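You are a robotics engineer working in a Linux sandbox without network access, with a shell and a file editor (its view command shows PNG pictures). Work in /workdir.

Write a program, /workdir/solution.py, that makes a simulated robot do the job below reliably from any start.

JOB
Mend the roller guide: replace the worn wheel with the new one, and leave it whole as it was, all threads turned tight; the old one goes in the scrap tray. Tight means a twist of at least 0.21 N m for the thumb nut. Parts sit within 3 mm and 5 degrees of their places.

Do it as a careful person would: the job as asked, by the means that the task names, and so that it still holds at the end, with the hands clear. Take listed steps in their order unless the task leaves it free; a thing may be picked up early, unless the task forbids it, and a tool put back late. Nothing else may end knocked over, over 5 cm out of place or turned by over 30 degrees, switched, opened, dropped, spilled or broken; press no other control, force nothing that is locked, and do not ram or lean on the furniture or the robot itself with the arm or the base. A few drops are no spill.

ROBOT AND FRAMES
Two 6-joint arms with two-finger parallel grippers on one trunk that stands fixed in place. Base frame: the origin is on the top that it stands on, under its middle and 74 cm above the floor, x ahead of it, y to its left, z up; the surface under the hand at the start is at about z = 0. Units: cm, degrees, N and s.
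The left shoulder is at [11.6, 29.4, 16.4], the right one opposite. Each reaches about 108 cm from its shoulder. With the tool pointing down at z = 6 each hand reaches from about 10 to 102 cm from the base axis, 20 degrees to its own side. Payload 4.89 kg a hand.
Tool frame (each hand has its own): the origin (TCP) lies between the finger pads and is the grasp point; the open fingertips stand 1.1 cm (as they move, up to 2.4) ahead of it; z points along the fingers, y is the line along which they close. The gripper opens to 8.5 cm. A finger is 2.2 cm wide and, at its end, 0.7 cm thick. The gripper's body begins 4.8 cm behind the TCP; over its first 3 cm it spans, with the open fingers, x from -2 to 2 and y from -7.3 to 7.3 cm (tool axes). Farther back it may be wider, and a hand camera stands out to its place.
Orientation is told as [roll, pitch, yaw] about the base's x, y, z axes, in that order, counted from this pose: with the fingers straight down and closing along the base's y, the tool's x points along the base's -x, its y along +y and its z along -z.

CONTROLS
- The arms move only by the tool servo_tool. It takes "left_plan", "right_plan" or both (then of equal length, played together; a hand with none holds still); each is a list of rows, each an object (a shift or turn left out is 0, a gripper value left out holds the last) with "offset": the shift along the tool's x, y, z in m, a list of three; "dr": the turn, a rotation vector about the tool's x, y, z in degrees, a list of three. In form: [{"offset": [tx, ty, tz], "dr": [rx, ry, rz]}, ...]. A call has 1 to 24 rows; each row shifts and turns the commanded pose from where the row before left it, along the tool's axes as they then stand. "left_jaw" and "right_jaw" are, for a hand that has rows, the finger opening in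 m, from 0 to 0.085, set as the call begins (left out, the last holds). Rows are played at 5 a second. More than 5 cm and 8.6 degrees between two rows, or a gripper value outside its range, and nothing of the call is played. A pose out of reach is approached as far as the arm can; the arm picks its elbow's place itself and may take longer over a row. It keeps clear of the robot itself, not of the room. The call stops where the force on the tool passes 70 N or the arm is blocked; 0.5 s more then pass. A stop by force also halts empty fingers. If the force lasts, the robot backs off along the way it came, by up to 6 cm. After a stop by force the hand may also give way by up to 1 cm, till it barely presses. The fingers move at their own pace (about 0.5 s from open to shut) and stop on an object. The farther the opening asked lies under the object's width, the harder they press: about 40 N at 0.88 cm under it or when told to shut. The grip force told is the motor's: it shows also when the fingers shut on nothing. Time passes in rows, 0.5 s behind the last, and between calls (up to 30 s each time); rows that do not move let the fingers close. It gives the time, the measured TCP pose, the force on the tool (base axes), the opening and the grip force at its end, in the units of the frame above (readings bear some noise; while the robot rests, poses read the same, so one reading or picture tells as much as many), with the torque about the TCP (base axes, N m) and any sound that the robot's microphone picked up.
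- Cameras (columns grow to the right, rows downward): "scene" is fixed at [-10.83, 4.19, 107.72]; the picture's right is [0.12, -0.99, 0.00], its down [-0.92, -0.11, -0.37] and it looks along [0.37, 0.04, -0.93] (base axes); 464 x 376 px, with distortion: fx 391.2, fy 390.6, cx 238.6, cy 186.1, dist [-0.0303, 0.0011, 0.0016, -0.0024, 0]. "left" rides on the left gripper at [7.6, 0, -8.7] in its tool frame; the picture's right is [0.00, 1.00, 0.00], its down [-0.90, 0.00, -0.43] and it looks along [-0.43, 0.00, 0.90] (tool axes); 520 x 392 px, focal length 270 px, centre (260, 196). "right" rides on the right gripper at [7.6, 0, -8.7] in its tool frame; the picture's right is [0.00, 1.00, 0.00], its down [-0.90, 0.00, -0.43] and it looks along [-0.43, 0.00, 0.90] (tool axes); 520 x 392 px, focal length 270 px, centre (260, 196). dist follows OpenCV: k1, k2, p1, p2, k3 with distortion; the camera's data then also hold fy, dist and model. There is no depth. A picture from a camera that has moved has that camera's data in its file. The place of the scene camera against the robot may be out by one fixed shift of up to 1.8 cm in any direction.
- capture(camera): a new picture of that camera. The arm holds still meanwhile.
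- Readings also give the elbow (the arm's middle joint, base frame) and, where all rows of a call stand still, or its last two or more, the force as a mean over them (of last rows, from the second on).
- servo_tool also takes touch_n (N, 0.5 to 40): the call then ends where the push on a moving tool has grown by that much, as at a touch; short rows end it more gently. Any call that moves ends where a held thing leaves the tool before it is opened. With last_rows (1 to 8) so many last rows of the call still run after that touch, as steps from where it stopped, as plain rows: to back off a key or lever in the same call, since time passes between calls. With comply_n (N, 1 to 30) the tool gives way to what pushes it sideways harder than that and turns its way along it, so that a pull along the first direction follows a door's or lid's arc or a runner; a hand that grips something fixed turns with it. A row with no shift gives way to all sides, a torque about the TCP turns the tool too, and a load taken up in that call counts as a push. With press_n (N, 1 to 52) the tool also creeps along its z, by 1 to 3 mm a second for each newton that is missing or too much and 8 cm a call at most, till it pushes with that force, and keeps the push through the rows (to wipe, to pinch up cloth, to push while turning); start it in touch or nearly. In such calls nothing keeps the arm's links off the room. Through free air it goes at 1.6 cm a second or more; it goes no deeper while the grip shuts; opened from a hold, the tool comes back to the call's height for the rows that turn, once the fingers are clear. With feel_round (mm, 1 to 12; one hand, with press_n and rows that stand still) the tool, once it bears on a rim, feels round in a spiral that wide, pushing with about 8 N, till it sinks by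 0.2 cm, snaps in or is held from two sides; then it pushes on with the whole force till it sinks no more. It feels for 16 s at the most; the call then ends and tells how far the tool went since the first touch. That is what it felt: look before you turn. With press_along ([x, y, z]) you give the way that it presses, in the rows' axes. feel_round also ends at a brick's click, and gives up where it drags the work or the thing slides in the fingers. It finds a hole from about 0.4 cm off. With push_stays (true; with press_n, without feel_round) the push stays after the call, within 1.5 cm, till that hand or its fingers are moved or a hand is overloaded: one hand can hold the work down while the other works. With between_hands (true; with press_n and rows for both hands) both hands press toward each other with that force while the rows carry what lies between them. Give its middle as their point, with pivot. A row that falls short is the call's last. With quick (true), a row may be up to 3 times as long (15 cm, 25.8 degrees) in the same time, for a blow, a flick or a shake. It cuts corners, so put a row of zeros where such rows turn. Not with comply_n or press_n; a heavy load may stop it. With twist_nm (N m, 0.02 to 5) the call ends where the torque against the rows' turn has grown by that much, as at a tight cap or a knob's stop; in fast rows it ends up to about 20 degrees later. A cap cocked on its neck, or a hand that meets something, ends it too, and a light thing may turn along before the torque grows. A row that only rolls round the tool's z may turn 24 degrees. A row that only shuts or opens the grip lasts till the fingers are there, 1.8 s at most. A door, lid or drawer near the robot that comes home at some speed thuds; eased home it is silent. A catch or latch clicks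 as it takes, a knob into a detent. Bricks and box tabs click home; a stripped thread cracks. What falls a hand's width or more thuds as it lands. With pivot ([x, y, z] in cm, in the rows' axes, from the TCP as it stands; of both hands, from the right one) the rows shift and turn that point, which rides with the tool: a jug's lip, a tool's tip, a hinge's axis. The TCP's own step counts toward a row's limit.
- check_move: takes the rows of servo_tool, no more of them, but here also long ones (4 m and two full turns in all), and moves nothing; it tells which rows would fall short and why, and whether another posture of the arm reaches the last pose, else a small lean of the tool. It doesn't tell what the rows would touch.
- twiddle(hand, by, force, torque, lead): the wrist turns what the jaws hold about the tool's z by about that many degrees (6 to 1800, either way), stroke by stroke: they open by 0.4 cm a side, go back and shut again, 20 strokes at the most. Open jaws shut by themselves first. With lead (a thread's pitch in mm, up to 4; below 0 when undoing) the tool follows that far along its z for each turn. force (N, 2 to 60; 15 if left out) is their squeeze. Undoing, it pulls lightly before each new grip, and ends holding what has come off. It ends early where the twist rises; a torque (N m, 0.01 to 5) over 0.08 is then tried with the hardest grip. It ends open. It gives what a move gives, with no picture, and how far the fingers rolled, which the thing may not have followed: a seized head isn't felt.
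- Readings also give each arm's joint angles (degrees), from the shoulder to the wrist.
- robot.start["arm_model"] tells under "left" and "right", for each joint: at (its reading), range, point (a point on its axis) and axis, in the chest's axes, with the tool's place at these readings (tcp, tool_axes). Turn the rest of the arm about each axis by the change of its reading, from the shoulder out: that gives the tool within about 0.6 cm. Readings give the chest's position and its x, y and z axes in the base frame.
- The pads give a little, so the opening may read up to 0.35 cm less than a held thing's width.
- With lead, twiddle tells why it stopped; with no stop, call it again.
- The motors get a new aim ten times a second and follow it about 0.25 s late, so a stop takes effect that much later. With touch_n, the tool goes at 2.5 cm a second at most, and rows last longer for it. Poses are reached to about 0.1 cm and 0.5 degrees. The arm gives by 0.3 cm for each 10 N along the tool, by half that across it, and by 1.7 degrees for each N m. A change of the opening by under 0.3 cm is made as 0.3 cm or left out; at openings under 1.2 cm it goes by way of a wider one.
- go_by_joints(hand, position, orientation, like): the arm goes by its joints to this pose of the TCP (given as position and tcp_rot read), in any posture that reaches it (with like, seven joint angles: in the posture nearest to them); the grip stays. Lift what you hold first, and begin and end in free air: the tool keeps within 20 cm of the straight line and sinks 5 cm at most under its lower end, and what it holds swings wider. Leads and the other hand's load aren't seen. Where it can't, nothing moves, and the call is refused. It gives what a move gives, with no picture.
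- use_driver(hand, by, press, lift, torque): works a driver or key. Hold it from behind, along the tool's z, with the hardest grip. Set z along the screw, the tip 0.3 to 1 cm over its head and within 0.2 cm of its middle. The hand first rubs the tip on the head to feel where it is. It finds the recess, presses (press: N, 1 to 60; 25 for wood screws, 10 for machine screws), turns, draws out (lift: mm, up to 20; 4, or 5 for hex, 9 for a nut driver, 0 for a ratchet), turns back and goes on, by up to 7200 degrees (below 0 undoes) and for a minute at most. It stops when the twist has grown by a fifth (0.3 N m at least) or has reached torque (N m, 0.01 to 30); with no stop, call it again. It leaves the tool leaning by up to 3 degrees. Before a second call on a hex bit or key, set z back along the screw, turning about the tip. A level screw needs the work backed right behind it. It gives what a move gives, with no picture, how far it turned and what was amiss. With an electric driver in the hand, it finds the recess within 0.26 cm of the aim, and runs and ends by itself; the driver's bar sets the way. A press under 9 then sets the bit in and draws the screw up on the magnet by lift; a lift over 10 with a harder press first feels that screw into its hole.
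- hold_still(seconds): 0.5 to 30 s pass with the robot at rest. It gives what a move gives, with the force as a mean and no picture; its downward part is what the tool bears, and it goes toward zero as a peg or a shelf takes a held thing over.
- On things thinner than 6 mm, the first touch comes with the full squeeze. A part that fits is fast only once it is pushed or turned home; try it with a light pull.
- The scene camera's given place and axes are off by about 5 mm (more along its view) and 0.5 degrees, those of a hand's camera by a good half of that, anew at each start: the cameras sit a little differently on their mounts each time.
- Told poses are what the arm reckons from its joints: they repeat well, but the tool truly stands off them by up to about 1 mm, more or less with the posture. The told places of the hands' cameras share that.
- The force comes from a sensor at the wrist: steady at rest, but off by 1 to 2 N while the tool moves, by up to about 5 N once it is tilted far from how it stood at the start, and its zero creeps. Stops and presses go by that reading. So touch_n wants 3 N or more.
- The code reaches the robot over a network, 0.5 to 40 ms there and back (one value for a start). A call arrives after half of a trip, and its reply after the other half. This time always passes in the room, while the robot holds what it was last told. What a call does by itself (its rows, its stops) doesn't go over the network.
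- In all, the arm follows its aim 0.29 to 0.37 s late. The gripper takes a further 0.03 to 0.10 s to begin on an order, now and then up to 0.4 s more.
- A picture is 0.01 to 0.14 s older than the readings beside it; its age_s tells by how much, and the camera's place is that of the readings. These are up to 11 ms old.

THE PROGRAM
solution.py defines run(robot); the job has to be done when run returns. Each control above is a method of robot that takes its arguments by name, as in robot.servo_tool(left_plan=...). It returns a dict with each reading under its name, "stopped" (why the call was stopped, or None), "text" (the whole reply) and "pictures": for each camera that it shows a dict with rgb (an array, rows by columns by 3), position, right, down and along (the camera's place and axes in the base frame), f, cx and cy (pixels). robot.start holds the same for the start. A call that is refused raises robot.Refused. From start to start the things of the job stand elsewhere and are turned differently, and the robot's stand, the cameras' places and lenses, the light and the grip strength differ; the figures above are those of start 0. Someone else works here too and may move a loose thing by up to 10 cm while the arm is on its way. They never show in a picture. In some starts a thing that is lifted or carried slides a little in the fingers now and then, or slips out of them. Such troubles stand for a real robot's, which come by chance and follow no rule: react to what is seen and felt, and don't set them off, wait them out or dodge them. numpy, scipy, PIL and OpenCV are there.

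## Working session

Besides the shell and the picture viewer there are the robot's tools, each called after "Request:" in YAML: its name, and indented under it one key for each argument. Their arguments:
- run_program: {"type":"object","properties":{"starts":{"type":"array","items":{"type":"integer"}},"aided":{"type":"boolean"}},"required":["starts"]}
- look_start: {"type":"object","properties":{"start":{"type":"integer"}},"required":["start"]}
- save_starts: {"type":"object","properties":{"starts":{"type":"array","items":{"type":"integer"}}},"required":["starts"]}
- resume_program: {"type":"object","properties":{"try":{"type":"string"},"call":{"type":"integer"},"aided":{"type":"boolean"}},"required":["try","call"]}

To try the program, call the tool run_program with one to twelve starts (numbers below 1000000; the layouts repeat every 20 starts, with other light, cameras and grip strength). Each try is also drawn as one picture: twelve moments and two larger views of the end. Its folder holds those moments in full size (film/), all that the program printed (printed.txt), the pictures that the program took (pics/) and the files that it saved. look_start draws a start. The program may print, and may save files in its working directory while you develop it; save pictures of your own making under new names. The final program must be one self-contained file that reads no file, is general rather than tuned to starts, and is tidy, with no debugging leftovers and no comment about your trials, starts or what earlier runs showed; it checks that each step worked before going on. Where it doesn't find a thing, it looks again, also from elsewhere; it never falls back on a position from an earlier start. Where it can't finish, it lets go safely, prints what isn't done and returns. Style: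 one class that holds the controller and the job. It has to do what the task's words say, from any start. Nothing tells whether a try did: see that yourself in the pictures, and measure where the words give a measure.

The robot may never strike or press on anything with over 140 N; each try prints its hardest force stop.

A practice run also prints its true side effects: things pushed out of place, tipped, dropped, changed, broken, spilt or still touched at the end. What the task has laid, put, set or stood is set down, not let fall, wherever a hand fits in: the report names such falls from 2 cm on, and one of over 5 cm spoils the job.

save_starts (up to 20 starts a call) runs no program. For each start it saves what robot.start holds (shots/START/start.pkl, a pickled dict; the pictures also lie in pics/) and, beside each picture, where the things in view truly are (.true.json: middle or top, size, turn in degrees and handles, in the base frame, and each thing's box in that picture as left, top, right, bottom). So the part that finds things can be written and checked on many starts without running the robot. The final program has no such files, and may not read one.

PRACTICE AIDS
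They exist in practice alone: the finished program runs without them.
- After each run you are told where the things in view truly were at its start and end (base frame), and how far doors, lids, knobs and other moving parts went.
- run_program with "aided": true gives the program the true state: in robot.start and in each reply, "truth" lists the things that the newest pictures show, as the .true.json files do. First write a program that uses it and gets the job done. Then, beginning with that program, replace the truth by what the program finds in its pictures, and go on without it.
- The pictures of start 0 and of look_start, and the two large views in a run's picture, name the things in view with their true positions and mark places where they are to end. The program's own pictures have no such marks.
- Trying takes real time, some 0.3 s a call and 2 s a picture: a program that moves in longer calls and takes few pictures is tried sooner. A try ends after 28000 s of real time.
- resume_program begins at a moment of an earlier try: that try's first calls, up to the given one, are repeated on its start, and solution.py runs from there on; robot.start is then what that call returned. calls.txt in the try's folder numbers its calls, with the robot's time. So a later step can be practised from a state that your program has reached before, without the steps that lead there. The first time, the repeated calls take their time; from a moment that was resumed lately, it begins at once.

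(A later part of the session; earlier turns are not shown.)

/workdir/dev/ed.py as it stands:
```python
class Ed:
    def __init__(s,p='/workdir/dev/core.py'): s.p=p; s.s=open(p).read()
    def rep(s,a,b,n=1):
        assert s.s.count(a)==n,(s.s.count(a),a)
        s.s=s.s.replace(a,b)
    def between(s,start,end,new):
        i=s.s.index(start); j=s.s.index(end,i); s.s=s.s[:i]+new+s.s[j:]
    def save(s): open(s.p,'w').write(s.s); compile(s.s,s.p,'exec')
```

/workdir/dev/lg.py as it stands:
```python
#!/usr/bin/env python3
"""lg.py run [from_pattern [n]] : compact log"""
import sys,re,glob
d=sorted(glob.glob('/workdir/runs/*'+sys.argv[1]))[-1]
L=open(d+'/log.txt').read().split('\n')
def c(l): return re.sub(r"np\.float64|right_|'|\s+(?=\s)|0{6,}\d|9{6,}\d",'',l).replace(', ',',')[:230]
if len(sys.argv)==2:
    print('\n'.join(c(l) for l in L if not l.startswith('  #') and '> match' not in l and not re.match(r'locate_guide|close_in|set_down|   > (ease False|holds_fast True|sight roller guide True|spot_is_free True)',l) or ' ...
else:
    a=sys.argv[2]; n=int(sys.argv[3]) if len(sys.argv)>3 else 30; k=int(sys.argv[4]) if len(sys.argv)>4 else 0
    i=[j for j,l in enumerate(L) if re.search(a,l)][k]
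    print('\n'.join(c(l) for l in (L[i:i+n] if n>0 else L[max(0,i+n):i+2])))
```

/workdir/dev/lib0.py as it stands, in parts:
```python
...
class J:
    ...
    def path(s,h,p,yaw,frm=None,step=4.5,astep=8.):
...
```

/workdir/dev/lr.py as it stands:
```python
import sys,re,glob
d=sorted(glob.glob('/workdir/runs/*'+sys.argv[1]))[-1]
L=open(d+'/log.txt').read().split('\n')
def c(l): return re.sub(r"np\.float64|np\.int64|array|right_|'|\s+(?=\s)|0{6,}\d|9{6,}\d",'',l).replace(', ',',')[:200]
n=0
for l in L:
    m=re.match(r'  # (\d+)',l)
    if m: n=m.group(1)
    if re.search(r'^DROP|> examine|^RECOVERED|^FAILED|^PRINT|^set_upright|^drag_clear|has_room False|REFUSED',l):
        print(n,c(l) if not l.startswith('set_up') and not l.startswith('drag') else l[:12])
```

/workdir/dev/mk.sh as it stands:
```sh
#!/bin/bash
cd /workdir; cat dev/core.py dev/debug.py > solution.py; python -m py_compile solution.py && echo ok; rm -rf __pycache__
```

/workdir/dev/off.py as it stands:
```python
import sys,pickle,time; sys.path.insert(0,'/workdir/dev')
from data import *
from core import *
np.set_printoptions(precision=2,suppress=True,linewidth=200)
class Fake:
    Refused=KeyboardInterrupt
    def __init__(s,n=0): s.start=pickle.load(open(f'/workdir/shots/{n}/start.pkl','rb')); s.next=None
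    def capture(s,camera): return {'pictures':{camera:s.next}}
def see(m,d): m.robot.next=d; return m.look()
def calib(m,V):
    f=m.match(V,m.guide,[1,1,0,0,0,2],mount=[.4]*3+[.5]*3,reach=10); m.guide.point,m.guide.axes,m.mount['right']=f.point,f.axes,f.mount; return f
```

```bash
cd /workdir; cat > /tmp/e2.py <<'E'
import sys; sys.path.insert(0,'/workdir/dev')
from ed import Ed
e=Ed()
e.rep('''                if thing is self.tray and not (spots or part and part is self.held):
''','''                if thing is self.tray and not spots:
''')
e.save()
E
python /tmp/e2.py; cd dev; sed -i "s/m.choose_spot(m.nuts\[0\],55.0); out.append.*/ok=m.choose_spot(m.nuts[0],55.0); out.append(('lean',ok and m.nuts[0].spot[0][:2]))/" t7.py; python t7.py 2>&1 | cut -c1-250; wc -l core.py
```

```text
0 [12.66 28.27] [ 19.78 -22.22] 87 [26.35  9.77] 90 ['bar(13,7)w19', 'wheel(36,-10)w11', 'spacer(18,-10)w16', 'nut(44,-11)w9', 'nut(34,-18)w3', ('lean', array([ 44.5, -17. ]))] 0.7
2 [17.17 13.36] [ 32.69 -23.09] 58 [31.1   5.05] 90 ['bar(44,6)w-1', 'wheel(18,2)w15', 'spacer(18,-6)w10', 'nut(19,-14)w11', 'nut(40,25)w6', ('lean', array([ 11.5, -11. ]))] 0.8
3 [27.29 29.55] [ 23.39 -25.99] 90 [31.34  4.88] 90 ['bar(44,6)w9', 'wheel(18,6)w15', 'spacer(18,-4)w13', 'nut(18,-11)w15', 'nut(19,16)w18', ('lean', array([ 37. , -21.5]))] 0.8
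5 [10.75 20.74] [ 10.3  -11.51] 89 [21.64  9.79] 90 ['bar(24,-17)w6', 'wheel(12,10)w8', 'spacer(20,-11)w7', 'nut(28,-23)w0', 'nut(32,31)w-8', ('lean', array([ 34., -32.]))] 0.5
6 [41.24 11.43] [ 27.36 -15.88] 100 [31.09  9.91] 90 ['bar(18,10)w16', 'wheel(44,2)w12', 'spacer(44,-6)w15', 'nut(38,-11)w9', 'nut(34,34)w4', ('lean', array([ 43. , -21.5]))] 0.8
8 [17.36 21.51] [ 41.  -21.4] 117 [31.54  9.84] 90 ['bar(14,8)w19', 'wheel(43,6)w8', 'spacer(22,10)w15', 'nut(43,-4)w15', 'nut(34,34)w2', ('lean', array([13. , -3.5]))] 0.8
9 [36.93 26.66] [ 21.05 -29.13] 115 [26.7   4.76] 90 ['bar(13,10)w12', 'wheel(13,-12)w12', 'spacer(26,-17)w5', 'nut(20,-16)w10', 'nut(19,16)w8', ('lean', array([ 37. , -36.5]))] 0.7
10 [15.67  6.17] [ 40.4  -22.73] 105 [26.58  9.94] 90 ['bar(25,-16)w5', 'wheel(16,-5)w11', 'spacer(12,13)w15', 'nut(44,-5)w9', 'nut(34,30)w-3', ('lean', array([11.5,  1. ]))] 0.7
12 [33.07  8.95] [ 28.47 -31.64] 101 [20.91 -0.29] 90 ['bar(37,-16)w14', 'wheel(30,20)w2', 'spacer(12,-11)w13', 'nut(46,-17)w7', 'nut(12,13)w17', ('lean', array([ 44.5, -38. ]))] 0.7
13 [37.98 13.51] [ 12.41 -22.68] 145 [26.67  4.86] 90 ['bar(13,10)w18', 'wheel(38,-5)w13', 'spacer(36,4)w8', 'nut(26,-17)w4', 'nut(34,25)w2', ('lean', array([ 29.5, -23. ]))] 0.9
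16 [25.26 16.56] [ 30.99 -33.74] 112 [31.91 -5.24] 90 ['bar(18,-5)w12', 'wheel(36,19)w2', 'spacer(24,-5)w14', 'nut(42,-20)w14', 'nut(31,26)w7', ('lean', array([ 44.5, -38. ]))] 0.8
18 [15.83 -1.52] [ 19.21 -30.67] 93 [26.48 -0.17] 90 ['bar(40,1)w0', 'wheel(13,10)w18', 'spacer(13,-10)w15', 'nut(34,-22)w4', 'nut(34,20)w7', ('lean', array([16. , 17.5]))] 0.8
1228 core.py
```

```bash
cd /workdir; bash dev/mk.sh
```

```text
ok
```

Request:
run_program:
  starts: [20,21,27,30,35,36,38,25,22,29,32,34]
  aided: true

```text
start 20: the program ran to its end; ended at 828 s after 503 calls; force stops 0; side effects: none; picture: runs/014_start20/film.png
truly, at the start (base frame, cm): wheel middle [26.5, 17.4, 3.0], turned -90.0 degrees; wheel middle [26.5, 17.4, 7.0], turned -90.0 degrees; wheel middle [26.5, 10.0, 7.0], turned -90.0 degrees; wheel middle [26.5, 2.6, 3.0], turned -90.0 degrees; wheel middle [26.5, 2.6, 7.0], turned -90.0 degrees; tie bar middle [26.5, 10.0, 8.8], turned -90.0 degrees; thumb nut middle [26.5, 23.2, 10.6], turned -90.0 degrees; thumb nut middle [26.5, -3.2, 10.6], turned -90.0 degrees; worn wheel middle [26.5, 10.0, 3.0], turned -90.0 degrees; scrap top [19.8, -21.6, 0.4], turned -93.0 degrees; leaflet middle [48.3, 18.3, 13.3], turned -75.0 degrees
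truly, at the end (base frame, cm): wheel middle [26.4, 17.3, 3.0], turned -90.0 degrees; wheel middle [26.4, 17.3, 7.0], turned -90.0 degrees; wheel middle [26.4, 10.0, 3.0], turned -7.0 degrees; wheel middle [26.3, 10.0, 7.0], turned -90.0 degrees; wheel middle [26.3, 2.5, 3.0], turned -90.0 degrees; wheel middle [26.3, 2.5, 7.0], turned -90.0 degrees; tie bar middle [26.4, 9.9, 8.8], turned -90.0 degrees; thumb nut middle [26.4, 23.1, 10.6], turned 13.0 degrees; thumb nut middle [26.3, -3.3, 10.6], turned 29.0 degrees; worn wheel middle [19.9, -21.2, 1.5], turned -30.0 degrees; scrap top [19.8, -21.6, 0.4], turned -93.0 degrees; guide base middle [26.4, 9.9, 5.1], turned -90.0 degrees; leaflet middle [48.3, 18.3, 13.3], turned -75.0 degrees; scrap tray middle [19.8, -21.6, 1.8], turned -93.0 degrees
The guide is mended.

start 21: the program ran to its end; ended at 919 s after 557 calls; force stops 0; side effects: none; picture: runs/014_start21/film.png
truly, at the start (base frame, cm): wheel middle [26.5, 12.4, 3.0], turned -90.0 degrees; wheel middle [26.5, 12.4, 7.0], turned -90.0 degrees; wheel middle [35.1, 19.1, 1.1], turned 40.0 degrees; wheel middle [26.5, 5.0, 7.0], turned -90.0 degrees; wheel middle [26.5, -2.4, 3.0], turned -90.0 degrees; wheel middle [26.5, -2.4, 7.0], turned -90.0 degrees; tie bar middle [26.5, 5.0, 8.8], turned -90.0 degrees; thumb nut middle [26.5, 18.2, 10.6], turned -90.0 degrees; thumb nut middle [26.5, -8.2, 10.6], turned -90.0 degrees; worn wheel middle [26.5, 5.0, 3.0], turned -90.0 degrees; scrap top [22.5, -22.8, 0.4], turned -102.0 degrees; leaflet middle [53.8, -0.2, 13.3], turned -98.0 degrees; tape measure middle [64.0, -47.0, 3.3], turned -70.0 degrees
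truly, at the end (base frame, cm): wheel middle [26.4, 12.4, 3.0], turned -90.0 degrees; wheel middle [26.4, 12.4, 7.0], turned -90.0 degrees; wheel middle [26.4, 5.0, 3.0], turned -93.0 degrees; wheel middle [26.4, 5.0, 7.0], turned -90.0 degrees; wheel middle [26.3, -2.4, 3.0], turned -90.0 degrees; wheel middle [26.3, -2.4, 7.0], turned -90.0 degrees; tie bar middle [26.4, 5.0, 8.8], turned -90.0 degrees; thumb nut middle [26.4, 18.2, 10.6], turned 27.0 degrees; thumb nut middle [26.3, -8.2, 10.6], turned 27.0 degrees; worn wheel middle [22.8, -23.0, 1.5], turned -30.0 degrees; scrap top [22.5, -22.8, 0.4], turned -102.0 degrees; guide base middle [26.4, 5.0, 5.1], turned -90.0 degrees; leaflet middle [53.8, -0.2, 13.3], turned -98.0 degrees; scrap tray middle [22.5, -22.8, 1.8], turned -102.0 degrees
With the tie bar: it slipped out of the fingers.
The guide is mended.

start 27: the program ran to its end; ended at 846 s after 496 calls; force stops 0; side effects: none; picture: runs/014_start27/film.png
truly, at the start (base frame, cm): wheel middle [31.5, 12.4, 3.0], turned -90.0 degrees; black spacer middle [31.5, 12.4, 5.0], turned -90.0 degrees; wheel middle [31.5, 12.4, 7.0], turned -90.0 degrees; wheel middle [42.5, 22.4, 1.1], turned 74.0 degrees; black spacer middle [31.5, 5.0, 5.0], turned -90.0 degrees; wheel middle [31.5, 5.0, 7.0], turned -90.0 degrees; wheel middle [31.5, -2.4, 3.0], turned -90.0 degrees; black spacer middle [31.5, -2.4, 5.0], turned -90.0 degrees; wheel middle [31.5, -2.4, 7.0], turned -90.0 degrees; tie bar middle [31.5, 5.0, 8.8], turned -90.0 degrees; thumb nut middle [31.5, 18.2, 10.6], turned -90.0 degrees; thumb nut middle [31.5, -8.2, 10.6], turned -90.0 degrees; worn wheel middle [31.5, 5.0, 3.0], turned -90.0 degrees;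 scrap top [33.4, -24.2, 0.4], turned -69.0 degrees; leaflet middle [55.3, -4.2, 13.3], turned -93.0 degrees; scrap tray middle [33.4, -24.2, 1.8], turned -69.0 degrees
truly, at the end (base frame, cm): wheel middle [31.4, 12.4, 3.0], turned -90.0 degrees; black spacer middle [31.4, 12.4, 5.0], turned -90.0 degrees; wheel middle [31.4, 12.4, 7.0], turned -90.0 degrees; wheel middle [31.4, 5.0, 3.0], turned -151.0 degrees; black spacer middle [31.4, 5.0, 5.0], turned -90.0 degrees; wheel middle [31.4, 5.0, 7.0], turned -90.0 degrees; wheel middle [31.4, -2.4, 3.0], turned -90.0 degrees; black spacer middle [31.4, -2.4, 5.0], turned -90.0 degrees; wheel middle [31.4, -2.4, 7.0], turned -90.0 degrees; tie bar middle [31.4, 5.0, 8.8], turned -90.0 degrees; thumb nut middle [31.5, 18.2, 10.6], turned 33.0 degrees; thumb nut middle [31.3, -8.2, 10.6], turned 11.0 degrees; worn wheel middle [33.5, -24.3, 1.5], turned -165.0 degrees; scrap top [33.4, -24.2, 0.4], turned -69.0 degrees; guide base middle [31.4, 5.0, 5.1], turned -90.0 degrees; leaflet middle [55.3, -4.2, 13.3], turned -93.0 degrees
The guide is mended.

start 30: the program ran to its end; ended at 905 s after 551 calls; force stops 0; side effects: none; picture: runs/014_start30/film.png
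truly, at the start (base frame, cm): wheel middle [26.5, 17.4, 3.0], turned -90.0 degrees; black spacer middle [26.5, 17.4, 5.0], turned -90.0 degrees; wheel middle [26.5, 17.4, 7.0], turned -90.0 degrees; wheel middle [15.8, 6.0, 1.1], turned -38.0 degrees; black spacer middle [26.5, 10.0, 5.0], turned -90.0 degrees; wheel middle [26.5, 10.0, 7.0], turned -90.0 degrees; wheel middle [26.5, 2.6, 3.0], turned -90.0 degrees; wheel middle [26.5, 2.6, 7.0], turned -90.0 degrees; tie bar middle [26.5, 10.0, 8.8], turned -90.0 degrees; thumb nut middle [26.5, 23.2, 10.6], turned -90.0 degrees; thumb nut middle [26.5, -3.2, 10.6], turned -90.0 degrees; worn wheel middle [26.5, 10.0, 3.0], turned -90.0 degrees; leaflet middle [53.5, 22.2, 13.3], turned -103.0 degrees; tape measure middle [64.0, -42.0, 3.3], turned -70.0 degrees; scrap tray middle [39.9, -22.7, 1.8], turned -78.0 degrees
truly, at the end (base frame, cm): wheel middle [26.4, 17.4, 3.0], turned -90.0 degrees; black spacer middle [26.4, 17.4, 5.0], turned -90.0 degrees; wheel middle [26.4, 17.4, 7.0], turned -90.0 degrees; wheel middle [26.5, 10.1, 3.0], turned 81.0 degrees; black spacer middle [26.4, 10.1, 5.0], turned -90.0 degrees; wheel middle [26.4, 10.1, 7.0], turned -90.0 degrees; wheel middle [26.5, 2.6, 3.0], turned -90.0 degrees; black spacer middle [26.5, 2.6, 5.0], turned -90.0 degrees; wheel middle [26.5, 2.6, 7.0], turned -90.0 degrees; tie bar middle [26.4, 10.0, 8.8], turned -90.0 degrees; thumb nut middle [26.4, 23.2, 10.6], turned 35.0 degrees; thumb nut middle [26.5, -3.2, 10.6], turned 18.0 degrees; worn wheel middle [40.0, -22.1, 1.5], turned -165.0 degrees; scrap top [39.9, -22.7, 0.4], turned -78.0 degrees; guide base middle [26.4, 10.0, 5.1], turned -90.0 degrees; leaflet middle [53.5, 22.2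, 13.3], turned -103.0 degrees
With the new wheel: it has slid in the fingers.
With the tie bar: it slipped out of the fingers.
The guide is mended.

start 35: the program ran to its end; ended at 809 s after 475 calls; force stops 0; side effects: none; picture: runs/014_start35/film.png
truly, at the start (base frame, cm): wheel middle [31.5, 12.4, 3.0], turned -90.0 degrees; wheel middle [31.5, 12.4, 7.0], turned -90.0 degrees; wheel middle [11.5, 19.2, 1.1], turned 51.0 degrees; wheel middle [31.5, 5.0, 7.0], turned -90.0 degrees; wheel middle [31.5, -2.4, 3.0], turned -90.0 degrees; wheel middle [31.5, -2.4, 7.0], turned -90.0 degrees; tie bar middle [31.5, 5.0, 8.8], turned -90.0 degrees; thumb nut middle [31.5, 18.2, 10.6], turned -90.0 degrees; thumb nut middle [31.5, -8.2, 10.6], turned -90.0 degrees; worn wheel middle [31.5, 5.0, 3.0], turned -90.0 degrees; scrap top [45.2, -24.8, 0.4], turned -60.0 degrees; leaflet middle [64.8, 7.5, 13.3], turned -88.0 degrees; scrap tray middle [45.2, -24.8, 1.8], turned -60.0 degrees; guide base middle [31.5, 5.0, 5.1], turned -90.0 degrees
truly, at the end (base frame, cm): wheel middle [31.5, 12.4, 3.0], turned -90.0 degrees; wheel middle [31.5, 12.4, 7.0], turned -90.0 degrees; wheel middle [31.5, 5.0, 3.0], turned 50.0 degrees; wheel middle [31.5, 5.0, 7.0], turned -91.0 degrees; wheel middle [31.4, -2.4, 3.0], turned -90.0 degrees; wheel middle [31.4, -2.4, 7.0], turned -90.0 degrees; tie bar middle [31.5, 5.0, 8.8], turned -90.0 degrees; thumb nut middle [31.5, 18.2, 10.6], turned 16.0 degrees; thumb nut middle [31.3, -8.2, 10.6], turned 29.0 degrees; worn wheel middle [45.5, -25.2, 1.5], turned -166.0 degrees; scrap top [45.2, -24.8, 0.4], turned -60.0 degrees; guide base middle [31.4, 5.0, 5.1], turned -90.0 degrees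; leaflet middle [64.8, 7.5, 13.3], turned -88.0 degrees
The guide is mended.

start 36: the program ran to its end; ended at 874 s after 574 calls; force stops 0; side effects: none; picture: runs/014_start36/film.png
truly, at the start (base frame, cm): wheel middle [31.5, 2.4, 3.0], turned -90.0 degrees; wheel middle [31.5, 2.4, 7.0], turned -90.0 degrees; wheel middle [24.7, 17.0, 1.1], turned -94.0 degrees; wheel middle [31.5, -5.0, 7.0], turned -90.0 degrees; wheel middle [31.5, -12.4, 3.0], turned -90.0 degrees; wheel middle [31.5, -12.4, 7.0], turned -90.0 degrees; tie bar middle [31.5, -5.0, 8.8], turned -90.0 degrees; thumb nut middle [31.5, 8.2, 10.6], turned -90.0 degrees; thumb nut middle [31.5, -18.2, 10.6], turned -90.0 degrees; worn wheel middle [31.5, -5.0, 3.0], turned -90.0 degrees; scrap top [30.8, -33.4, 0.4], turned -65.0 degrees; leaflet middle [59.2, -11.3, 13.3], turned -80.0 degrees; scrap tray middle [30.8, -33.4, 1.8], turned -65.0 degrees; guide base middle [31.5, -5.0, 5.1], turned -90.0 degrees
truly, at the end (base frame, cm): wheel middle [31.3, 2.4, 3.0], turned -90.0 degrees; wheel middle [31.3, 2.4, 7.0], turned -90.0 degrees; wheel middle [31.4, -5.0, 3.0], turned -66.0 degrees; wheel middle [31.4, -5.0, 7.0], turned -84.0 degrees; wheel middle [31.4, -12.4, 3.0], turned -90.0 degrees; wheel middle [31.4, -12.4, 7.0], turned -90.0 degrees; tie bar middle [31.3, -5.0, 8.8], turned -90.0 degrees; thumb nut middle [31.3, 8.2, 10.6], turned 10.0 degrees; thumb nut middle [31.4, -18.2, 10.6], turned 36.0 degrees; worn wheel middle [31.3, -33.4, 1.5], turned -180.0 degrees; scrap top [30.8, -33.4, 0.4], turned -65.0 degrees; guide base middle [31.3, -5.0, 5.1], turned -90.0 degrees; leaflet middle [59.2, -11.3, 13.3], turned -80.0 degrees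; scrap tray middle [30.8, -33.4, 1.8], turned -65.0 degrees
With the new wheel: it slipped out of the fingers.
With the spacer: the fingers did not get it.
The guide is mended.

start 38: the program ran to its end; ended at 820 s after 495 calls; force stops 0; side effects: none; picture: runs/014_start38/film.png
truly, at the start (base frame, cm): wheel middle [26.5, 7.4, 3.0], turned -90.0 degrees; wheel middle [26.5, 7.4, 7.0], turned -90.0 degrees; wheel middle [15.5, -1.7, 1.1], turned 96.0 degrees; wheel middle [26.5, 0.0, 7.0], turned -90.0 degrees; wheel middle [26.5, -7.4, 7.0], turned -90.0 degrees; tie bar middle [26.5, 0.0, 8.8], turned -90.0 degrees; thumb nut middle [26.5, 13.2, 10.6], turned -90.0 degrees; thumb nut middle [26.5, -13.2, 10.6], turned -90.0 degrees; worn wheel middle [26.5, 0.0, 3.0], turned -90.0 degrees; leaflet middle [57.5, -9.9, 13.3], turned -105.0 degrees; tape measure middle [64.0, -52.0, 3.3], turned -70.0 degrees; guide base middle [26.5, 0.0, 5.1], turned -90.0 degrees
truly, at the end (base frame, cm): wheel middle [26.3, 7.4, 3.0], turned -90.0 degrees; wheel middle [26.4, 7.4, 7.0], turned -90.0 degrees; wheel middle [26.4, 0.0, 3.0], turned 142.0 degrees; wheel middle [26.3, 0.0, 7.0], turned -94.0 degrees; wheel middle [26.4, -7.4, 3.0], turned -90.0 degrees; wheel middle [26.4, -7.4, 7.0], turned -90.0 degrees; tie bar middle [26.4, 0.1, 8.8], turned -90.0 degrees; thumb nut middle [26.3, 13.2, 10.6], turned 26.0 degrees; thumb nut middle [26.4, -13.2, 10.6], turned 23.0 degrees; worn wheel middle [19.4, -30.4, 1.5], turned -151.0 degrees; scrap top [19.4, -30.4, 0.4], turned -86.0 degrees; guide base middle [26.4, 0.0, 5.1], turned -90.0 degrees; scrap tray middle [19.4, -30.4, 1.8], turned -86.0 degrees; leaflet middle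 [57.5, -9.9, 13.3], turned -105.0 degrees
The guide is mended.

start 25: the program ran to its end; ended at 927 s after 563 calls; force stops 0; side effects: none; picture: runs/014_start25/film.png
truly, at the start (base frame, cm): wheel middle [21.5, 17.4, 3.0], turned -90.0 degrees; wheel middle [21.5, 17.4, 7.0], turned -90.0 degrees; wheel middle [10.7, 20.5, 1.1], turned -76.0 degrees; wheel middle [21.5, 10.0, 7.0], turned -90.0 degrees; wheel middle [21.5, 2.6, 3.0], turned -90.0 degrees; wheel middle [21.5, 2.6, 7.0], turned -90.0 degrees; tie bar middle [21.5, 10.0, 8.8], turned -90.0 degrees; thumb nut middle [21.5, 23.2, 10.6], turned -90.0 degrees; thumb nut middle [21.5, -3.2, 10.6], turned -90.0 degrees; worn wheel middle [21.5, 10.0, 3.0], turned -90.0 degrees; scrap top [10.6, -12.1, 0.4], turned -90.0 degrees; leaflet middle [43.6, 1.3, 13.3], turned -97.0 degrees; guide base middle [21.5, 10.0, 5.1], turned -90.0 degrees
truly, at the end (base frame, cm): wheel middle [21.4, 17.3, 3.0], turned -90.0 degrees; wheel middle [21.4, 17.3, 7.0], turned -90.0 degrees; wheel middle [21.4, 9.9, 3.0], turned -16.0 degrees; wheel middle [21.4, 9.9, 7.0], turned -59.0 degrees; wheel middle [21.3, 2.5, 3.0], turned -90.0 degrees; wheel middle [21.3, 2.5, 7.0], turned -90.0 degrees; tie bar middle [21.4, 10.0, 8.8], turned -90.0 degrees; thumb nut middle [21.4, 23.1, 10.6], turned 29.0 degrees; thumb nut middle [21.3, -3.3, 10.6], turned 28.0 degrees; worn wheel middle [11.2, -11.6, 1.5], turned 180.0 degrees; scrap top [10.6, -12.1, 0.4], turned -90.0 degrees; guide base middle [21.4, 9.9, 5.1], turned -90.0 degrees; leaflet middle [43.6, 1.3, 13.3], turned -97.0 degrees; scrap tray middle [10.6, -12.1, 1.8], turned -90.0 degrees
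With the upper wheel: the fingers met something.
The guide is mended.

start 22: the program ran to its end; ended at 1066 s after 690 calls; force stops 0; side effects: none; picture: runs/014_start22/film.png
truly, at the start (base frame, cm): wheel middle [31.5, 12.4, 3.0], turned -90.0 degrees; wheel middle [31.5, 12.4, 7.0], turned -90.0 degrees; wheel middle [17.6, 13.4, 1.1], turned 179.0 degrees; wheel middle [31.5, 5.0, 7.0], turned -90.0 degrees; wheel middle [31.5, -2.4, 3.0], turned -90.0 degrees; wheel middle [31.5, -2.4, 7.0], turned -90.0 degrees; tie bar middle [31.5, 5.0, 8.8], turned -90.0 degrees; thumb nut middle [31.5, 18.2, 10.6], turned -90.0 degrees; thumb nut middle [31.5, -8.2, 10.6], turned -90.0 degrees; worn wheel middle [31.5, 5.0, 3.0], turned -90.0 degrees; scrap top [32.8, -23.5, 0.4], turned -122.0 degrees; leaflet middle [62.5, -2.3, 13.3], turned -105.0 degrees; scrap tray middle [32.8, -23.5, 1.8], turned -122.0 degrees; guide base middle [31.5, 5.0, 5.1], turned -90.0 degrees
truly, at the end (base frame, cm): wheel middle [31.4, 12.4, 3.0], turned -90.0 degrees; wheel middle [31.4, 12.4, 7.0], turned -90.0 degrees; wheel middle [31.4, 5.0, 3.0], turned -99.0 degrees; wheel middle [31.3, 5.0, 7.0], turned -90.0 degrees; wheel middle [31.4, -2.4, 3.0], turned -90.0 degrees; wheel middle [31.4, -2.4, 7.0], turned -90.0 degrees; tie bar middle [31.3, 5.1, 8.8], turned -90.0 degrees; thumb nut middle [31.4, 18.2, 10.6], turned -84.0 degrees; thumb nut middle [31.3, -8.2, 10.6], turned 27.0 degrees; worn wheel middle [32.5, -22.9, 1.5], turned 165.0 degrees; scrap top [32.8, -23.5, 0.4], turned -122.0 degrees; guide base middle [31.4, 5.0, 5.1], turned -90.0 degrees; scrap tray middle [32.8, -23.5, 1.8], turned -122.0 degrees; leaflet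 middle [62.5, -2.3, 13.3], turned -105.0 degrees
With the thumb nut 2: it slipped out of the fingers.
With the new wheel: the fingers did not get it.
With the new wheel: it has slid in the fingers.
With the spacer: it found no seat.
With the spacer: it found no seat.
With the tie bar: it slipped out of the fingers.
The guide is mended.

start 29: the program ran to its end; ended at 830 s after 525 calls; force stops 0; side effects: none; picture: runs/014_start29/film.png
truly, at the start (base frame, cm): wheel middle [26.5, 12.4, 3.0], turned -90.0 degrees; wheel middle [26.5, 12.4, 7.0], turned -90.0 degrees; wheel middle [37.0, 27.0, 1.1], turned 0.0 degrees; wheel middle [26.5, 5.0, 7.0], turned -90.0 degrees; wheel middle [26.5, -2.4, 3.0], turned -90.0 degrees; wheel middle [26.5, -2.4, 7.0], turned -90.0 degrees; tie bar middle [26.5, 5.0, 8.8], turned -90.0 degrees; thumb nut middle [26.5, 18.2, 10.6], turned -90.0 degrees; thumb nut middle [26.5, -8.2, 10.6], turned -90.0 degrees; worn wheel middle [26.5, 5.0, 3.0], turned -90.0 degrees; scrap top [20.5, -28.8, 0.4], turned -66.0 degrees; leaflet middle [48.1, -4.4, 13.3], turned -99.0 degrees
truly, at the end (base frame, cm): wheel middle [26.4, 12.4, 3.0], turned -90.0 degrees; wheel middle [26.4, 12.4, 7.0], turned -90.0 degrees; wheel middle [26.4, 5.0, 3.0], turned 0.0 degrees; wheel middle [26.4, 5.0, 7.0], turned -90.0 degrees; wheel middle [26.4, -2.4, 3.0], turned -90.0 degrees; wheel middle [26.4, -2.4, 7.0], turned -90.0 degrees; tie bar middle [26.4, 5.0, 8.8], turned -90.0 degrees; thumb nut middle [26.4, 18.2, 10.6], turned 26.0 degrees; thumb nut middle [26.4, -8.2, 10.6], turned 10.0 degrees; worn wheel middle [19.5, -28.8, 1.5], turned -135.0 degrees; scrap top [20.5, -28.8, 0.4], turned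 -66.0 degrees; guide base middle [26.4, 5.0, 5.1], turned -90.0 degrees; leaflet middle [48.1, -4.4, 13.3], turned -99.0 degrees
The guide is mended.

start 32: the program ran to its end; ended at 880 s after 547 calls; force stops 0; side effects: none; picture: runs/014_start32/film.png
truly, at the start (base frame, cm): wheel middle [21.5, 7.4, 3.0], turned -90.0 degrees; black spacer middle [21.5, 7.4, 5.0], turned -90.0 degrees; wheel middle [21.5, 7.4, 7.0], turned -90.0 degrees; wheel middle [33.5, 9.1, 1.1], turned -22.0 degrees; wheel middle [21.5, 0.0, 7.0], turned -90.0 degrees; wheel middle [21.5, -7.4, 3.0], turned -90.0 degrees; wheel middle [21.5, -7.4, 7.0], turned -90.0 degrees; tie bar middle [21.5, 0.0, 8.8], turned -90.0 degrees; thumb nut middle [21.5, 13.2, 10.6], turned -90.0 degrees; thumb nut middle [21.5, -13.2, 10.6], turned -90.0 degrees; worn wheel middle [21.5, 0.0, 3.0], turned -90.0 degrees; leaflet middle [51.6, 11.1, 13.3], turned -91.0 degrees; tape measure middle [59.0, -52.0, 3.3], turned -70.0 degrees; guide base middle [21.5, 0.0, 5.1], turned -90.0 degrees; scrap tray middle [28.8, -30.8, 1.8], turned -78.0 degrees
truly, at the end (base frame, cm): wheel middle [21.4, 7.4, 3.0], turned -90.0 degrees; wheel middle [21.4, 7.4, 7.0], turned -90.0 degrees; wheel middle [21.4, 0.0, 3.0], turned -22.0 degrees; wheel middle [21.4, -0.1, 7.0], turned -90.0 degrees; wheel middle [21.4, -7.4, 3.0], turned -90.0 degrees; wheel middle [21.4, -7.4, 7.0], turned -90.0 degrees; tie bar middle [21.4, -0.1, 8.8], turned -90.0 degrees; thumb nut middle [21.4, 13.2, 10.6], turned 33.0 degrees; thumb nut middle [21.4, -13.2, 10.6], turned 20.0 degrees; worn wheel middle [28.9, -30.8, 1.5], turned -15.0 degrees; scrap top [28.8, -30.8, 0.4], turned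 -78.0 degrees; guide base middle [21.4, 0.0, 5.1], turned -90.0 degrees; leaflet middle [51.6, 11.1, 13.3], turned -91.0 degrees
With the thumb nut 2: the fingers did not get it.
The guide is mended.

start 34: the program ran to its end; ended at 964 s after 607 calls; force stops 0; side effects: none; picture: runs/014_start34/film.png
truly, at the start (base frame, cm): wheel middle [26.5, 17.4, 3.0], turned -90.0 degrees; wheel middle [26.5, 17.4, 7.0], turned -90.0 degrees; wheel middle [17.5, 32.6, 1.1], turned -85.0 degrees; wheel middle [26.5, 10.0, 7.0], turned -90.0 degrees; wheel middle [26.5, 2.6, 3.0], turned -90.0 degrees; wheel middle [26.5, 2.6, 7.0], turned -90.0 degrees; tie bar middle [26.5, 10.0, 8.8], turned -90.0 degrees; thumb nut middle [26.5, 23.2, 10.6], turned -90.0 degrees; thumb nut middle [26.5, -3.2, 10.6], turned -90.0 degrees; worn wheel middle [26.5, 10.0, 3.0], turned -90.0 degrees; leaflet middle [54.6, 22.5, 13.3], turned -94.0 degrees; scrap tray middle [30.1, -16.0, 1.8], turned -86.0 degrees
truly, at the end (base frame, cm): wheel middle [26.4, 17.4, 3.0], turned -90.0 degrees; wheel middle [26.4, 17.4, 7.0], turned -90.0 degrees; wheel middle [26.4, 10.0, 3.0], turned -161.0 degrees; wheel middle [26.3, 10.0, 7.0], turned -81.0 degrees; wheel middle [26.3, 2.6, 3.0], turned -90.0 degrees; wheel middle [26.3, 2.6, 7.0], turned -90.0 degrees; tie bar middle [26.3, 10.0, 8.8], turned -91.0 degrees; thumb nut middle [26.5, 23.2, 10.6], turned 27.0 degrees; thumb nut middle [26.3, -3.2, 10.6], turned 28.0 degrees; worn wheel middle [30.0, -15.3, 1.5], turned -150.0 degrees; scrap top [30.1, -16.0, 0.4], turned -86.0 degrees; guide base middle [26.4, 10.0, 5.1], turned -90.0 degrees; scrap tray middle [30.1, -16.0, 1.8], turned -86.0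 degrees; leaflet middle [54.6, 22.5, 13.3], turned -94.0 degrees
With the upper wheel: it does not go on.
With the tie bar: the fingers did not get it.
The guide is mended.
```

```bash
cd /workdir; python dev/lg.py 014_start22 '^fit spacer' 135 | grep -v -e '> match' -e 'check' | cut -c1-175 | awk 'NR>8' | head -90
```

```text
 # 363 561.8 r 12 {jaw: 0.04} [17.51,-4.96,9.89] [-0.2,-0.3,90.1] F [1.2,0.1,-0.2] T [0.01,0.18,0.0] w 4.04 0.1 
 # 364 562.6 r 1 [17.53,-4.95,9.9] [-0.2,-0.3,90.0] F [1.31,0.12,-0.16] T [0.01,0.17,0.01] w 4.04 0.0 
 # 365 capture
 > sight spacer True [17.58 -4.97 0. ] 90.4
close_in spacer [17.58 -4.97 0. ] 90.4 3.0 
 # 366 564.1 r 4 [17.54,-4.93,5.95] [-0.1,0.2,90.5] F [0.85,0.12,-0.06] T [0.04,0.1,0.01] w 4.04 0.0 
 # 367 565.4 r 3 [17.54,-4.93,5.96] [-0.1,0.2,90.5] F [0.76,-0.12,0.41] T [0.01,0.08,0.01] w 4.04 0.2 
 # 368 566.6 r 3 [17.56,-4.94,5.85] [0.4,0.1,90.5] F [0.25,0.18,0.43] T [0.0,0.04,0.01] w 4.04 0.1 
 # 369 567.8 r 3 [17.61,-5.03,5.96] [-0.2,-0.3,90.5] F [0.69,0.01,0.08] T [0.01,0.11,0.0] w 4.04 0.0 
 # 370 569.0 r 3 [17.62,-4.95,5.94] [-0.1,0.2,90.5] F [0.51,0.14,-0.01] T [0.01,0.06,0.0] w 4.04 0.0 
 # 371 571.0 r 7 {touch_n: 8} [17.55,-4.98,2.95] [-0.1,0.2,90.5] F [0.8,0.5,0.5] T [-0.05,0.11,0.01] w 4.04 0.1 
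 # 372 572.6 r 1 {jaw: (0.015)} [17.55,-4.98,2.96] [-0.1,0.2,90.0] F [0.93,0.38,0.73] T [-0.04,0.14,0.02] w 2.2 38.8 
 # 373 capture
 TRUE held black spacer [ 0.11 -0.05 2.06] tilt 0 yaw -90.0
 > see_in_hand (array([-0.21,-0.04,3.2 ]),array([-0. ,0.13,0. ])) grasp [-0.02 -0. 2.96]
 # 374 573.7 r 2 [17.51,-5.05,7.88] [-0.1,0.2,90.0] F [1.0,-0.2,-0.7] T [0.03,0.13,0.0] w 2.2 39.2 
slide_on 
present 90.19467392370582 
 # 375 575.4 r 5 [31.56,5.22,17.43] [0.4,-0.3,90.5] F [0.5,-0.1,-0.5] T [0.03,0.06,0.01] w 2.2 39.2 
 # 376 576.2 r 1 [31.45,5.04,16.51] [-0.1,0.2,90.0] F [1.1,0.3,0.0] T [-0.02,0.15,0.01] w 2.2 38.9 
 # 377 577.0 r 1 [31.46,5.05,16.53] [-0.1,0.2,90.0] F [1.08,0.3,-0.06] T [-0.01,0.16,0.01] w 2.2 39.0 
 # 378 capture
 TRUE held black spacer [ 0.04 -0.04 2.03] tilt 0 yaw -90.0
 > see_in_hand (array([-0.22,-0.05,3.2 ]),array([ 0. ,-0.49,0. ])) grasp [-0.02 -0. 2.96]
 # 379 578.5 r 4 [31.37,5.06,12.7] [-0.2,-0.3,90.5] F [1.04,0.49,0.32] T [-0.05,0.17,0.01] w 2.2 39.5 
 # 380 579.7 r 3 [31.47,5.16,12.68] [-0.1,0.2,90.0] F [0.48,-0.43,0.17] T [0.07,0.08,0.01] w 2.2 39.1 
 # 381 580.9 r 3 [31.46,5.06,12.59] [-0.1,0.2,90.0] F [1.03,-0.07,0.14] T [0.01,0.17,0.0] w 2.2 38.7 
 # 382 586.4 r 24 {touch_n: 6} [31.48,5.1,7.03] [-0.1,0.2,90.0] F [-0.1,-0.8,5.7] T [-0.02,0.13,0.01] w 2.2 39.3 
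 # 383 587.2 r 1 {touch_n: 6} [31.48,5.1,7.03] [-0.1,0.2,90.0] F [-1.1,-2.0,10.8] T [-0.05,0.16,0.02] w 2.2 38.9 
PRINT With the spacer: it found no seat.
back_off 
 # 384 588.6 r 4 [31.45,5.04,16.16] [0.3,0.0,90.0] F [0.6,0.4,-0.6] T [-0.05,0.08,-0.01] w 2.2 38.9 
park 
 > choose_spot spacer (array([17.5,-5. ,0. ]),(90.19467392370582))
 # 386 589.6 r 1 [31.45,5.04,17.49] [-0.3,0.1,90.0] F [1.1,0.6,-0.7] T [-0.06,0.15,-0.01] w 2.2 38.5 
 # 387 591.5 r 6 [17.55,-5.03,6.92] [0.3,-0.1,90.5] F [1.1,-0.2,0.5] T [0.05,0.17,0.01] w 2.2 39.0 
 # 388 592.3 r 1 [17.57,-5.02,6.92] [0.3,-0.1,90.5] F [1.18,-0.18,0.53] T [0.04,0.17,0.03] w 2.2 38.9 
set_down 0.0 
 # 389 595.7 r 24 {touch_n: 4} [17.56,-5.06,2.97] [0.3,-0.1,90.5] F [1.3,0.4,1.2] T [-0.02,0.2,0.02] w 2.2 39.4 STOP 
 # 390 596.8 r 1 {jaw: 0.04} [17.56,-5.06,2.96] [0.3,-0.1,90.5] F [1.31,0.31,0.75] T [-0.04,0.21,0.02] w 3.96 0.0 
 # 391 597.8 r 2 [17.53,-5.1,7.93] [0.3,-0.2,90.5] F [0.7,-0.1,0.2] T [0.04,0.11,0.01] w 3.96 0.1 
fit spacer 
locate_guide 
 # 392 600.8 r 12 [31.41,5.18,21.07] [0.3,0.1,-180.0] F [0.5,-0.6,-0.3] T [0.08,0.07,0.0] w 3.96 0.0 
 # 393 601.6 r 1 [31.4,5.17,21.07] [0.2,0.1,179.9] F [0.36,-0.79,-0.24] T [0.09,0.06,0.0] w 3.96 0.1 
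 # 394 capture
 > sight roller guide True [31.49 5.12 0. ] 90.25
pick_up spacer right 
 > grasp_yaw 90.5
 # 396 604.8 r 12 [17.58,-5.09,9.82] [-0.3,-0.2,90.7] F [1.0,-0.7,-0.3] T [0.12,0.15,0.02] w 3.96 0.1 
 # 397 605.6 r 1 [17.6,-5.11,9.78] [-0.2,-0.2,90.6] F [0.94,-0.2,-0.09] T [0.05,0.16,0.01] w 3.96 0.0 
 # 398 capture
 > sight spacer True [17.61 -5. 0. ] 90.5
close_in spacer [17.61 -5. 0. ] 90.5 3.0 
 # 399 607.1 r 4 [17.62,-4.99,6.01] [-0.1,0.0,90.7] F [0.82,0.46,-0.16] T [-0.03,0.07,0.02] w 3.96 0.1 
 # 400 609.1 r 7 {touch_n: 8} [17.65,-4.97,2.92] [-0.1,0.0,90.7] F [0.7,0.1,0.3] T [0.0,0.13,0.0] w 3.96 0.1 
 # 401 610.7 r 1 {jaw: (0.015)} [17.65,-4.97,2.92] [-0.1,0.0,90.7] F [0.77,0.29,0.38] T [-0.02,0.12,0.02] w 2.2 39.1 
 # 402 capture
 TRUE held black spacer [ 0.13 -0.04 2.02] tilt 0 yaw -89.0
 > see_in_hand (array([-0.14,-0.04,3.14]),array([ 0. ,0.35,-0. ])) grasp [0.02 0. 2.92]
 # 403 611.8 r 2 [17.6,-5.05,7.85] [-0.1,0.1,90.7] F [1.1,0.6,-0.2] T [-0.08,0.16,-0.02] w 2.2 38.7 
slide_on 
present 90.25099930128833 
 # 404 613.5 r 5 [31.6,5.15,17.48] [0.3,0.0,90.2] F [0.3,-0.1,0.0] T [0.03,0.04,0.01] w 2.2 38.6 
 # 405 614.3 r 1 [31.47,5.13,16.55] [-0.3,0.1,90.2] F [1.0,0.0,0.2] T [0.01,0.16,0.02] w 2.2 39.0 
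 # 406 615.1 r 1 [31.44,5.14,16.52] [-0.3,0.1,90.2] F [0.88,-0.06,0.12] T [0.0,0.15,0.01] w 2.2 38.7 
 # 407 capture
 TRUE held black spacer [ 0.14 -0.05 2.02] tilt 0 yaw -90.0
 > see_in_hand (array([-0.16,-0.05,3.13]),array([-0. ,-0.67,0. ])) grasp [0.02 0. 2.92]
 # 408 616.6 r 4 [31.45,5.16,12.65] [0.2,0.0,90.2] F [1.41,0.58,0.5] T [-0.04,0.2,0.01] w 2.2 38.8 
 # 409 622.0 r 24 {touch_n: 6} [31.44,5.14,7.01] [0.2,0.0,90.2] F [0.2,-0.1,5.0] T [-0.12,0.18,0.01] w 2.2 38.6 
 # 410 623.0 r 2 {touch_n: 6} [31.45,5.14,7.01] [0.2,0.0,90.2] F [-0.7,-1.5,10.1] T [-0.13,0.2,0.01] w 2.2 39.0 
PRINT With the spacer: it found no seat.
back_off 
 # 411 624.4 r 4 [31.41,5.13,16.06] [0.2,0.0,90.2] F [1.0,0.5,-1.4] T [-0.04,0.15,0.0] w 2.2 38.9 
park 
 > choose_spot spacer (array([17.5,-5. ,0. ]),(90.25099930128833))
 # 413 625.5 r 1 [31.42,5.12,17.48] [0.2,0.0,90.2] F [0.8,0.5,-0.9] T [-0.05,0.1,0.0] w 2.2 39.0 
 # 414 627.3 r 6 [17.55,-5.03,6.84] [-0.3,0.0,90.2] F [1.1,0.5,0.0] T [-0.07,0.18,0.01] w 2.2 39.2 
 # 415 628.1 r 1 [17.58,-5.03,6.86] [-0.3,0.1,90.2] F [1.1,0.63,-0.21] T [-0.06,0.17,0.0] w 2.2 39.1 
set_down 0.0 
 # 416 631.6 r 24 {touch_n: 4} [17.58,-5.0,2.93] [-0.3,0.1,90.2] F [0.9,0.1,0.5] T [0.02,0.14,0.01] w 2.2 38.9 STOP 
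 # 417 632.6 r 1 {jaw: 0.04} [17.58,-5.0,2.92] [-0.3,0.1,90.2] F [1.01,0.17,0.27] T [-0.02,0.14,0.0] w 3.96 0.0 
 # 418 633.6 r 2 [17.56,-4.99,7.92] [-0.3,0.0,90.2] F [0.8,0.4,-0.8] T [-0.03,0.14,0.0] w 3.96 0.1 
fit spacer 
locate_guide 
 # 419 636.7 r 12 [31.48,5.1,20.97] [0.0,0.3,0.5] F [0.6,-0.1,-0.9] T [0.03,0.09,0.0] w 3.96 0.2 
 # 420 637.6 r 1 [31.47,5.09,20.98] [0.0,0.3,0.2] F [0.52,-0.06,-0.8] T [0.0,0.15,0.0] w 3.96 0.1 
 # 421 capture
 > sight roller guide True [31.46 5.12 0. ] 89.73
```

```bash
cd /workdir; python dev/lg.py 014_start34 'does not go on' -32 | grep -v -e '> match' -e 'check' | cut -c1-235; python dev/lg.py 014_start25 'fingers met' -14 | grep -v -e '> match' -e 'check' | cut -c1-175;  python dev/lr.py 014_start25
```

```text
 # 311 493.0 r 1 [26.38,10.02,16.51] [-0.1,-0.2,90.0] F [-0.7,0.1,0.0] T [0.0,-0.08,0.0] w 5.2 31.7 
 # 312 493.9 r 1 [26.39,10.01,16.52] [-0.1,-0.2,90.0] F [-0.51,0.15,0.04] T [-0.05,-0.02,0.0] w 5.2 32.0 
 # 313 capture
 TRUE held wheel [ 0.02 -0.01 1.72] tilt 0 yaw -90.0
 > see_in_hand (array([0.02,0.03,2.84]),array([0. ,0.15,0. ])) grasp [ 0.04 -0. 2.82]
 # 314 495.4 r 4 [26.41,10.0,12.48] [-0.2,0.3,90.0] F [0.6,0.02,-0.64] T [0.08,0.06,0.0] w 5.16 30.7 
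 # 315 496.6 r 3 [26.4,10.01,12.53] [0.3,-0.1,90.0] F [0.16,-0.13,-0.92] T [0.06,0.06,0.0] w 5.16 30.1 
 # 316 500.5 r 21 {touch_n: 6} [26.4,10.05,9.35] [0.3,-0.1,90.0] F [0.1,-0.6,0.9] T [0.1,0.03,0.0] w 5.16 30.7 STOP 
 # 317 501.6 r 2 [26.4,10.05,9.35] [0.3,-0.1,90.0] F [-0.12,-0.69,0.79] T [0.09,0.03,-0.01] w 5.16 30.6 
 > ease False
 # 318 506.1 r 3 {press_n: 6,feel_round: 4} [26.44,9.95,9.33] [0.1,-0.6,90.0] F [0.16,-1.64,5.21] T [0.06,0.01,0.01] w 5.16 30.5 STOP [the right tool went since the first touch: [0.02,-0.08,0.0],stopped in row 3 (right hand): it s
 # 319 507.2 r 2 [26.44,9.95,9.33] [0.2,-0.6,90.0] F [-0.24,0.3,-0.23] T [0.07,0.05,0.0] w 5.16 30.3 
 > ease False
 # 320 508.5 r 8 {touch_n: 6} [26.44,9.96,9.33] [0.1,-0.6,90.0] F [0.0,0.1,0.1] T [0.03,0.01,0.0] w 5.16 30.2 STOP 
 # 321 509.5 r 2 [26.44,9.96,9.33] [0.1,-0.6,90.0] F [-0.08,-0.22,-0.05] T [0.07,-0.02,0.0] w 5.16 30.7 
 > ease False
 # 322 516.3 r 3 {press_n: 6,feel_round: 4} [26.48,10.0,9.34] [0.4,-0.1,90.0] F [-0.99,-0.6,4.93] T [0.03,0.08,0.01] w 5.16 30.4 STOP [the right tool went since the first touch: [0.03,0.04,0.01],stopped in row 3 (right hand): it s
 # 323 517.4 r 2 [26.5,10.02,9.35] [0.4,-0.1,90.0] F [-0.77,-0.04,-0.16] T [0.02,0.06,0.01] w 5.16 30.6 
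 > ease False
 # 324 518.7 r 8 {touch_n: 6} [26.5,10.02,9.35] [0.4,-0.1,90.0] F [-0.1,0.0,0.1] T [0.01,0.05,0.01] w 5.16 30.8 STOP 
 # 325 519.7 r 2 [26.5,10.02,9.35] [0.4,-0.1,90.0] F [0.33,0.02,-0.27] T [0.01,0.1,0.01] w 5.16 30.7 
 > ease False
 # 326 525.1 r 3 {press_n: 6,feel_round: 4} [26.44,9.94,9.33] [0.2,-0.7,90.0] F [-0.7,-0.34,4.56] T [0.13,0.06,0.0] w 5.16 31.4 STOP [the right tool went since the first touch: [-0.04,-0.07,0.0],stopped in row 3 (right hand): it s
 # 327 526.1 r 2 [26.44,9.94,9.33] [0.2,-0.7,90.0] F [0.12,0.36,-0.54] T [0.12,0.05,0.0] w 5.16 31.0 
 > ease False
 # 328 527.4 r 8 {touch_n: 6} [26.45,9.94,9.33] [0.2,-0.7,90.0] F [-0.1,-0.1,-0.5] T [0.07,-0.01,0.01] w 5.16 30.2 STOP 
 # 329 528.4 r 2 [26.45,9.94,9.33] [0.2,-0.7,90.0] F [0.29,-0.47,-0.27] T [0.14,0.06,-0.01] w 5.16 30.3 
 > ease False
 # 330 543.3 r 3 {press_n: 6,feel_round: 4} [26.39,10.05,9.33] [-0.1,-0.9,89.1] F [0.85,-0.07,4.74] T [0.0,0.05,0.03] w 5.16 30.7 STOP [the right tool went since the first touch: [-0.05,0.07,0.0],stopped in row 3 (right hand): it 
 # 331 544.3 r 2 [26.4,10.05,9.33] [-0.1,-0.9,89.1] F [0.44,-0.53,0.71] T [-0.05,0.03,0.02] w 5.16 30.1 
 > ease False
PRINT With the upper wheel: it does not go on.
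back_off 
 # 320 536.0 r 24 {jaw: 0.07} [11.89,9.98,19.91] [-0.3,0.2,-6.7] F [-0.3,-0.3,0.4] T [0.07,-0.03,0.01] w 7.0 0.1 
 # 321 536.9 r 1 {jaw: 0.07} [11.47,9.95,16.81] [-0.2,0.2,-14.6] F [-0.1,0.2,0.1] T [-0.01,-0.04,0.0] w 7.0 0.1 
 # 322 538.0 r 2 [11.53,10.04,9.88] [-0.1,0.0,-14.5] F [-0.3,0.1,0.5] T [0.0,-0.02,0.01] w 7.0 0.1 
 # 323 538.9 r 1 [11.52,10.04,9.89] [0.0,0.0,-14.5] F [-0.16,0.3,0.54] T [-0.04,0.0,0.01] w 7.0 0.0 
 # 324 capture
 > sight upper wheel True [11.55 10.06 0. ] 0.3
close_in upper wheel [11.55 10.06 0. ] -14.69 3.0 
 # 325 540.6 r 5 [11.56,10.0,5.84] [0.0,0.0,-14.5] F [-0.09,0.0,0.14] T [0.01,0.02,0.02] w 7.0 0.1 
 # 326 542.0 r 3 [11.55,10.0,5.84] [0.0,0.0,-15.0] F [-0.15,-0.18,0.35] T [0.01,-0.03,0.01] w 7.0 0.1 
 # 327 543.2 r 3 [11.49,10.12,5.85] [0.0,0.0,-15.0] F [-0.07,-0.36,0.12] T [0.05,-0.02,0.02] w 7.0 0.3 
 # 328 544.5 r 3 [11.55,10.04,5.9] [0.0,0.0,-14.5] F [-0.2,-0.17,0.01] T [-0.04,-0.05,0.02] w 7.0 0.0 
 # 329 546.6 r 7 {touch_n: 8} [11.6,10.07,3.82] [-0.2,0.0,-14.5] F [0.1,0.8,2.4] T [-0.07,0.0,0.0] w 7.0 0.0 STOP 
PRINT With the upper wheel: the fingers met something.
back_off 
93 PRINT Done: take off the thumb nut 1.
155 PRINT Done: take off the thumb nut 2.
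179 PRINT Done: take off the tie bar.
203 PRINT Done: take off the upper wheel.
223 PRINT Done: take off the spacer.
249 PRINT Done: put the worn wheel in the tray.
284 PRINT Done: fit the new wheel.
314 PRINT Done: fit the spacer.
329 PRINT With the upper wheel: the fingers met something.
351  > examine upper wheel [10.89 4.5 0. ] (([10.98,4.47,1.85]),0,0,4) TRUE [([10.9,4.4,1.1],0,-179.0)]
380 PRINT Done: fit the upper wheel.
414 PRINT Done: fit the tie bar.
485 PRINT Done: fit the thumb nut 2.
557 PRINT Done: fit the thumb nut 1.
560 PRINT The guide is mended.
```

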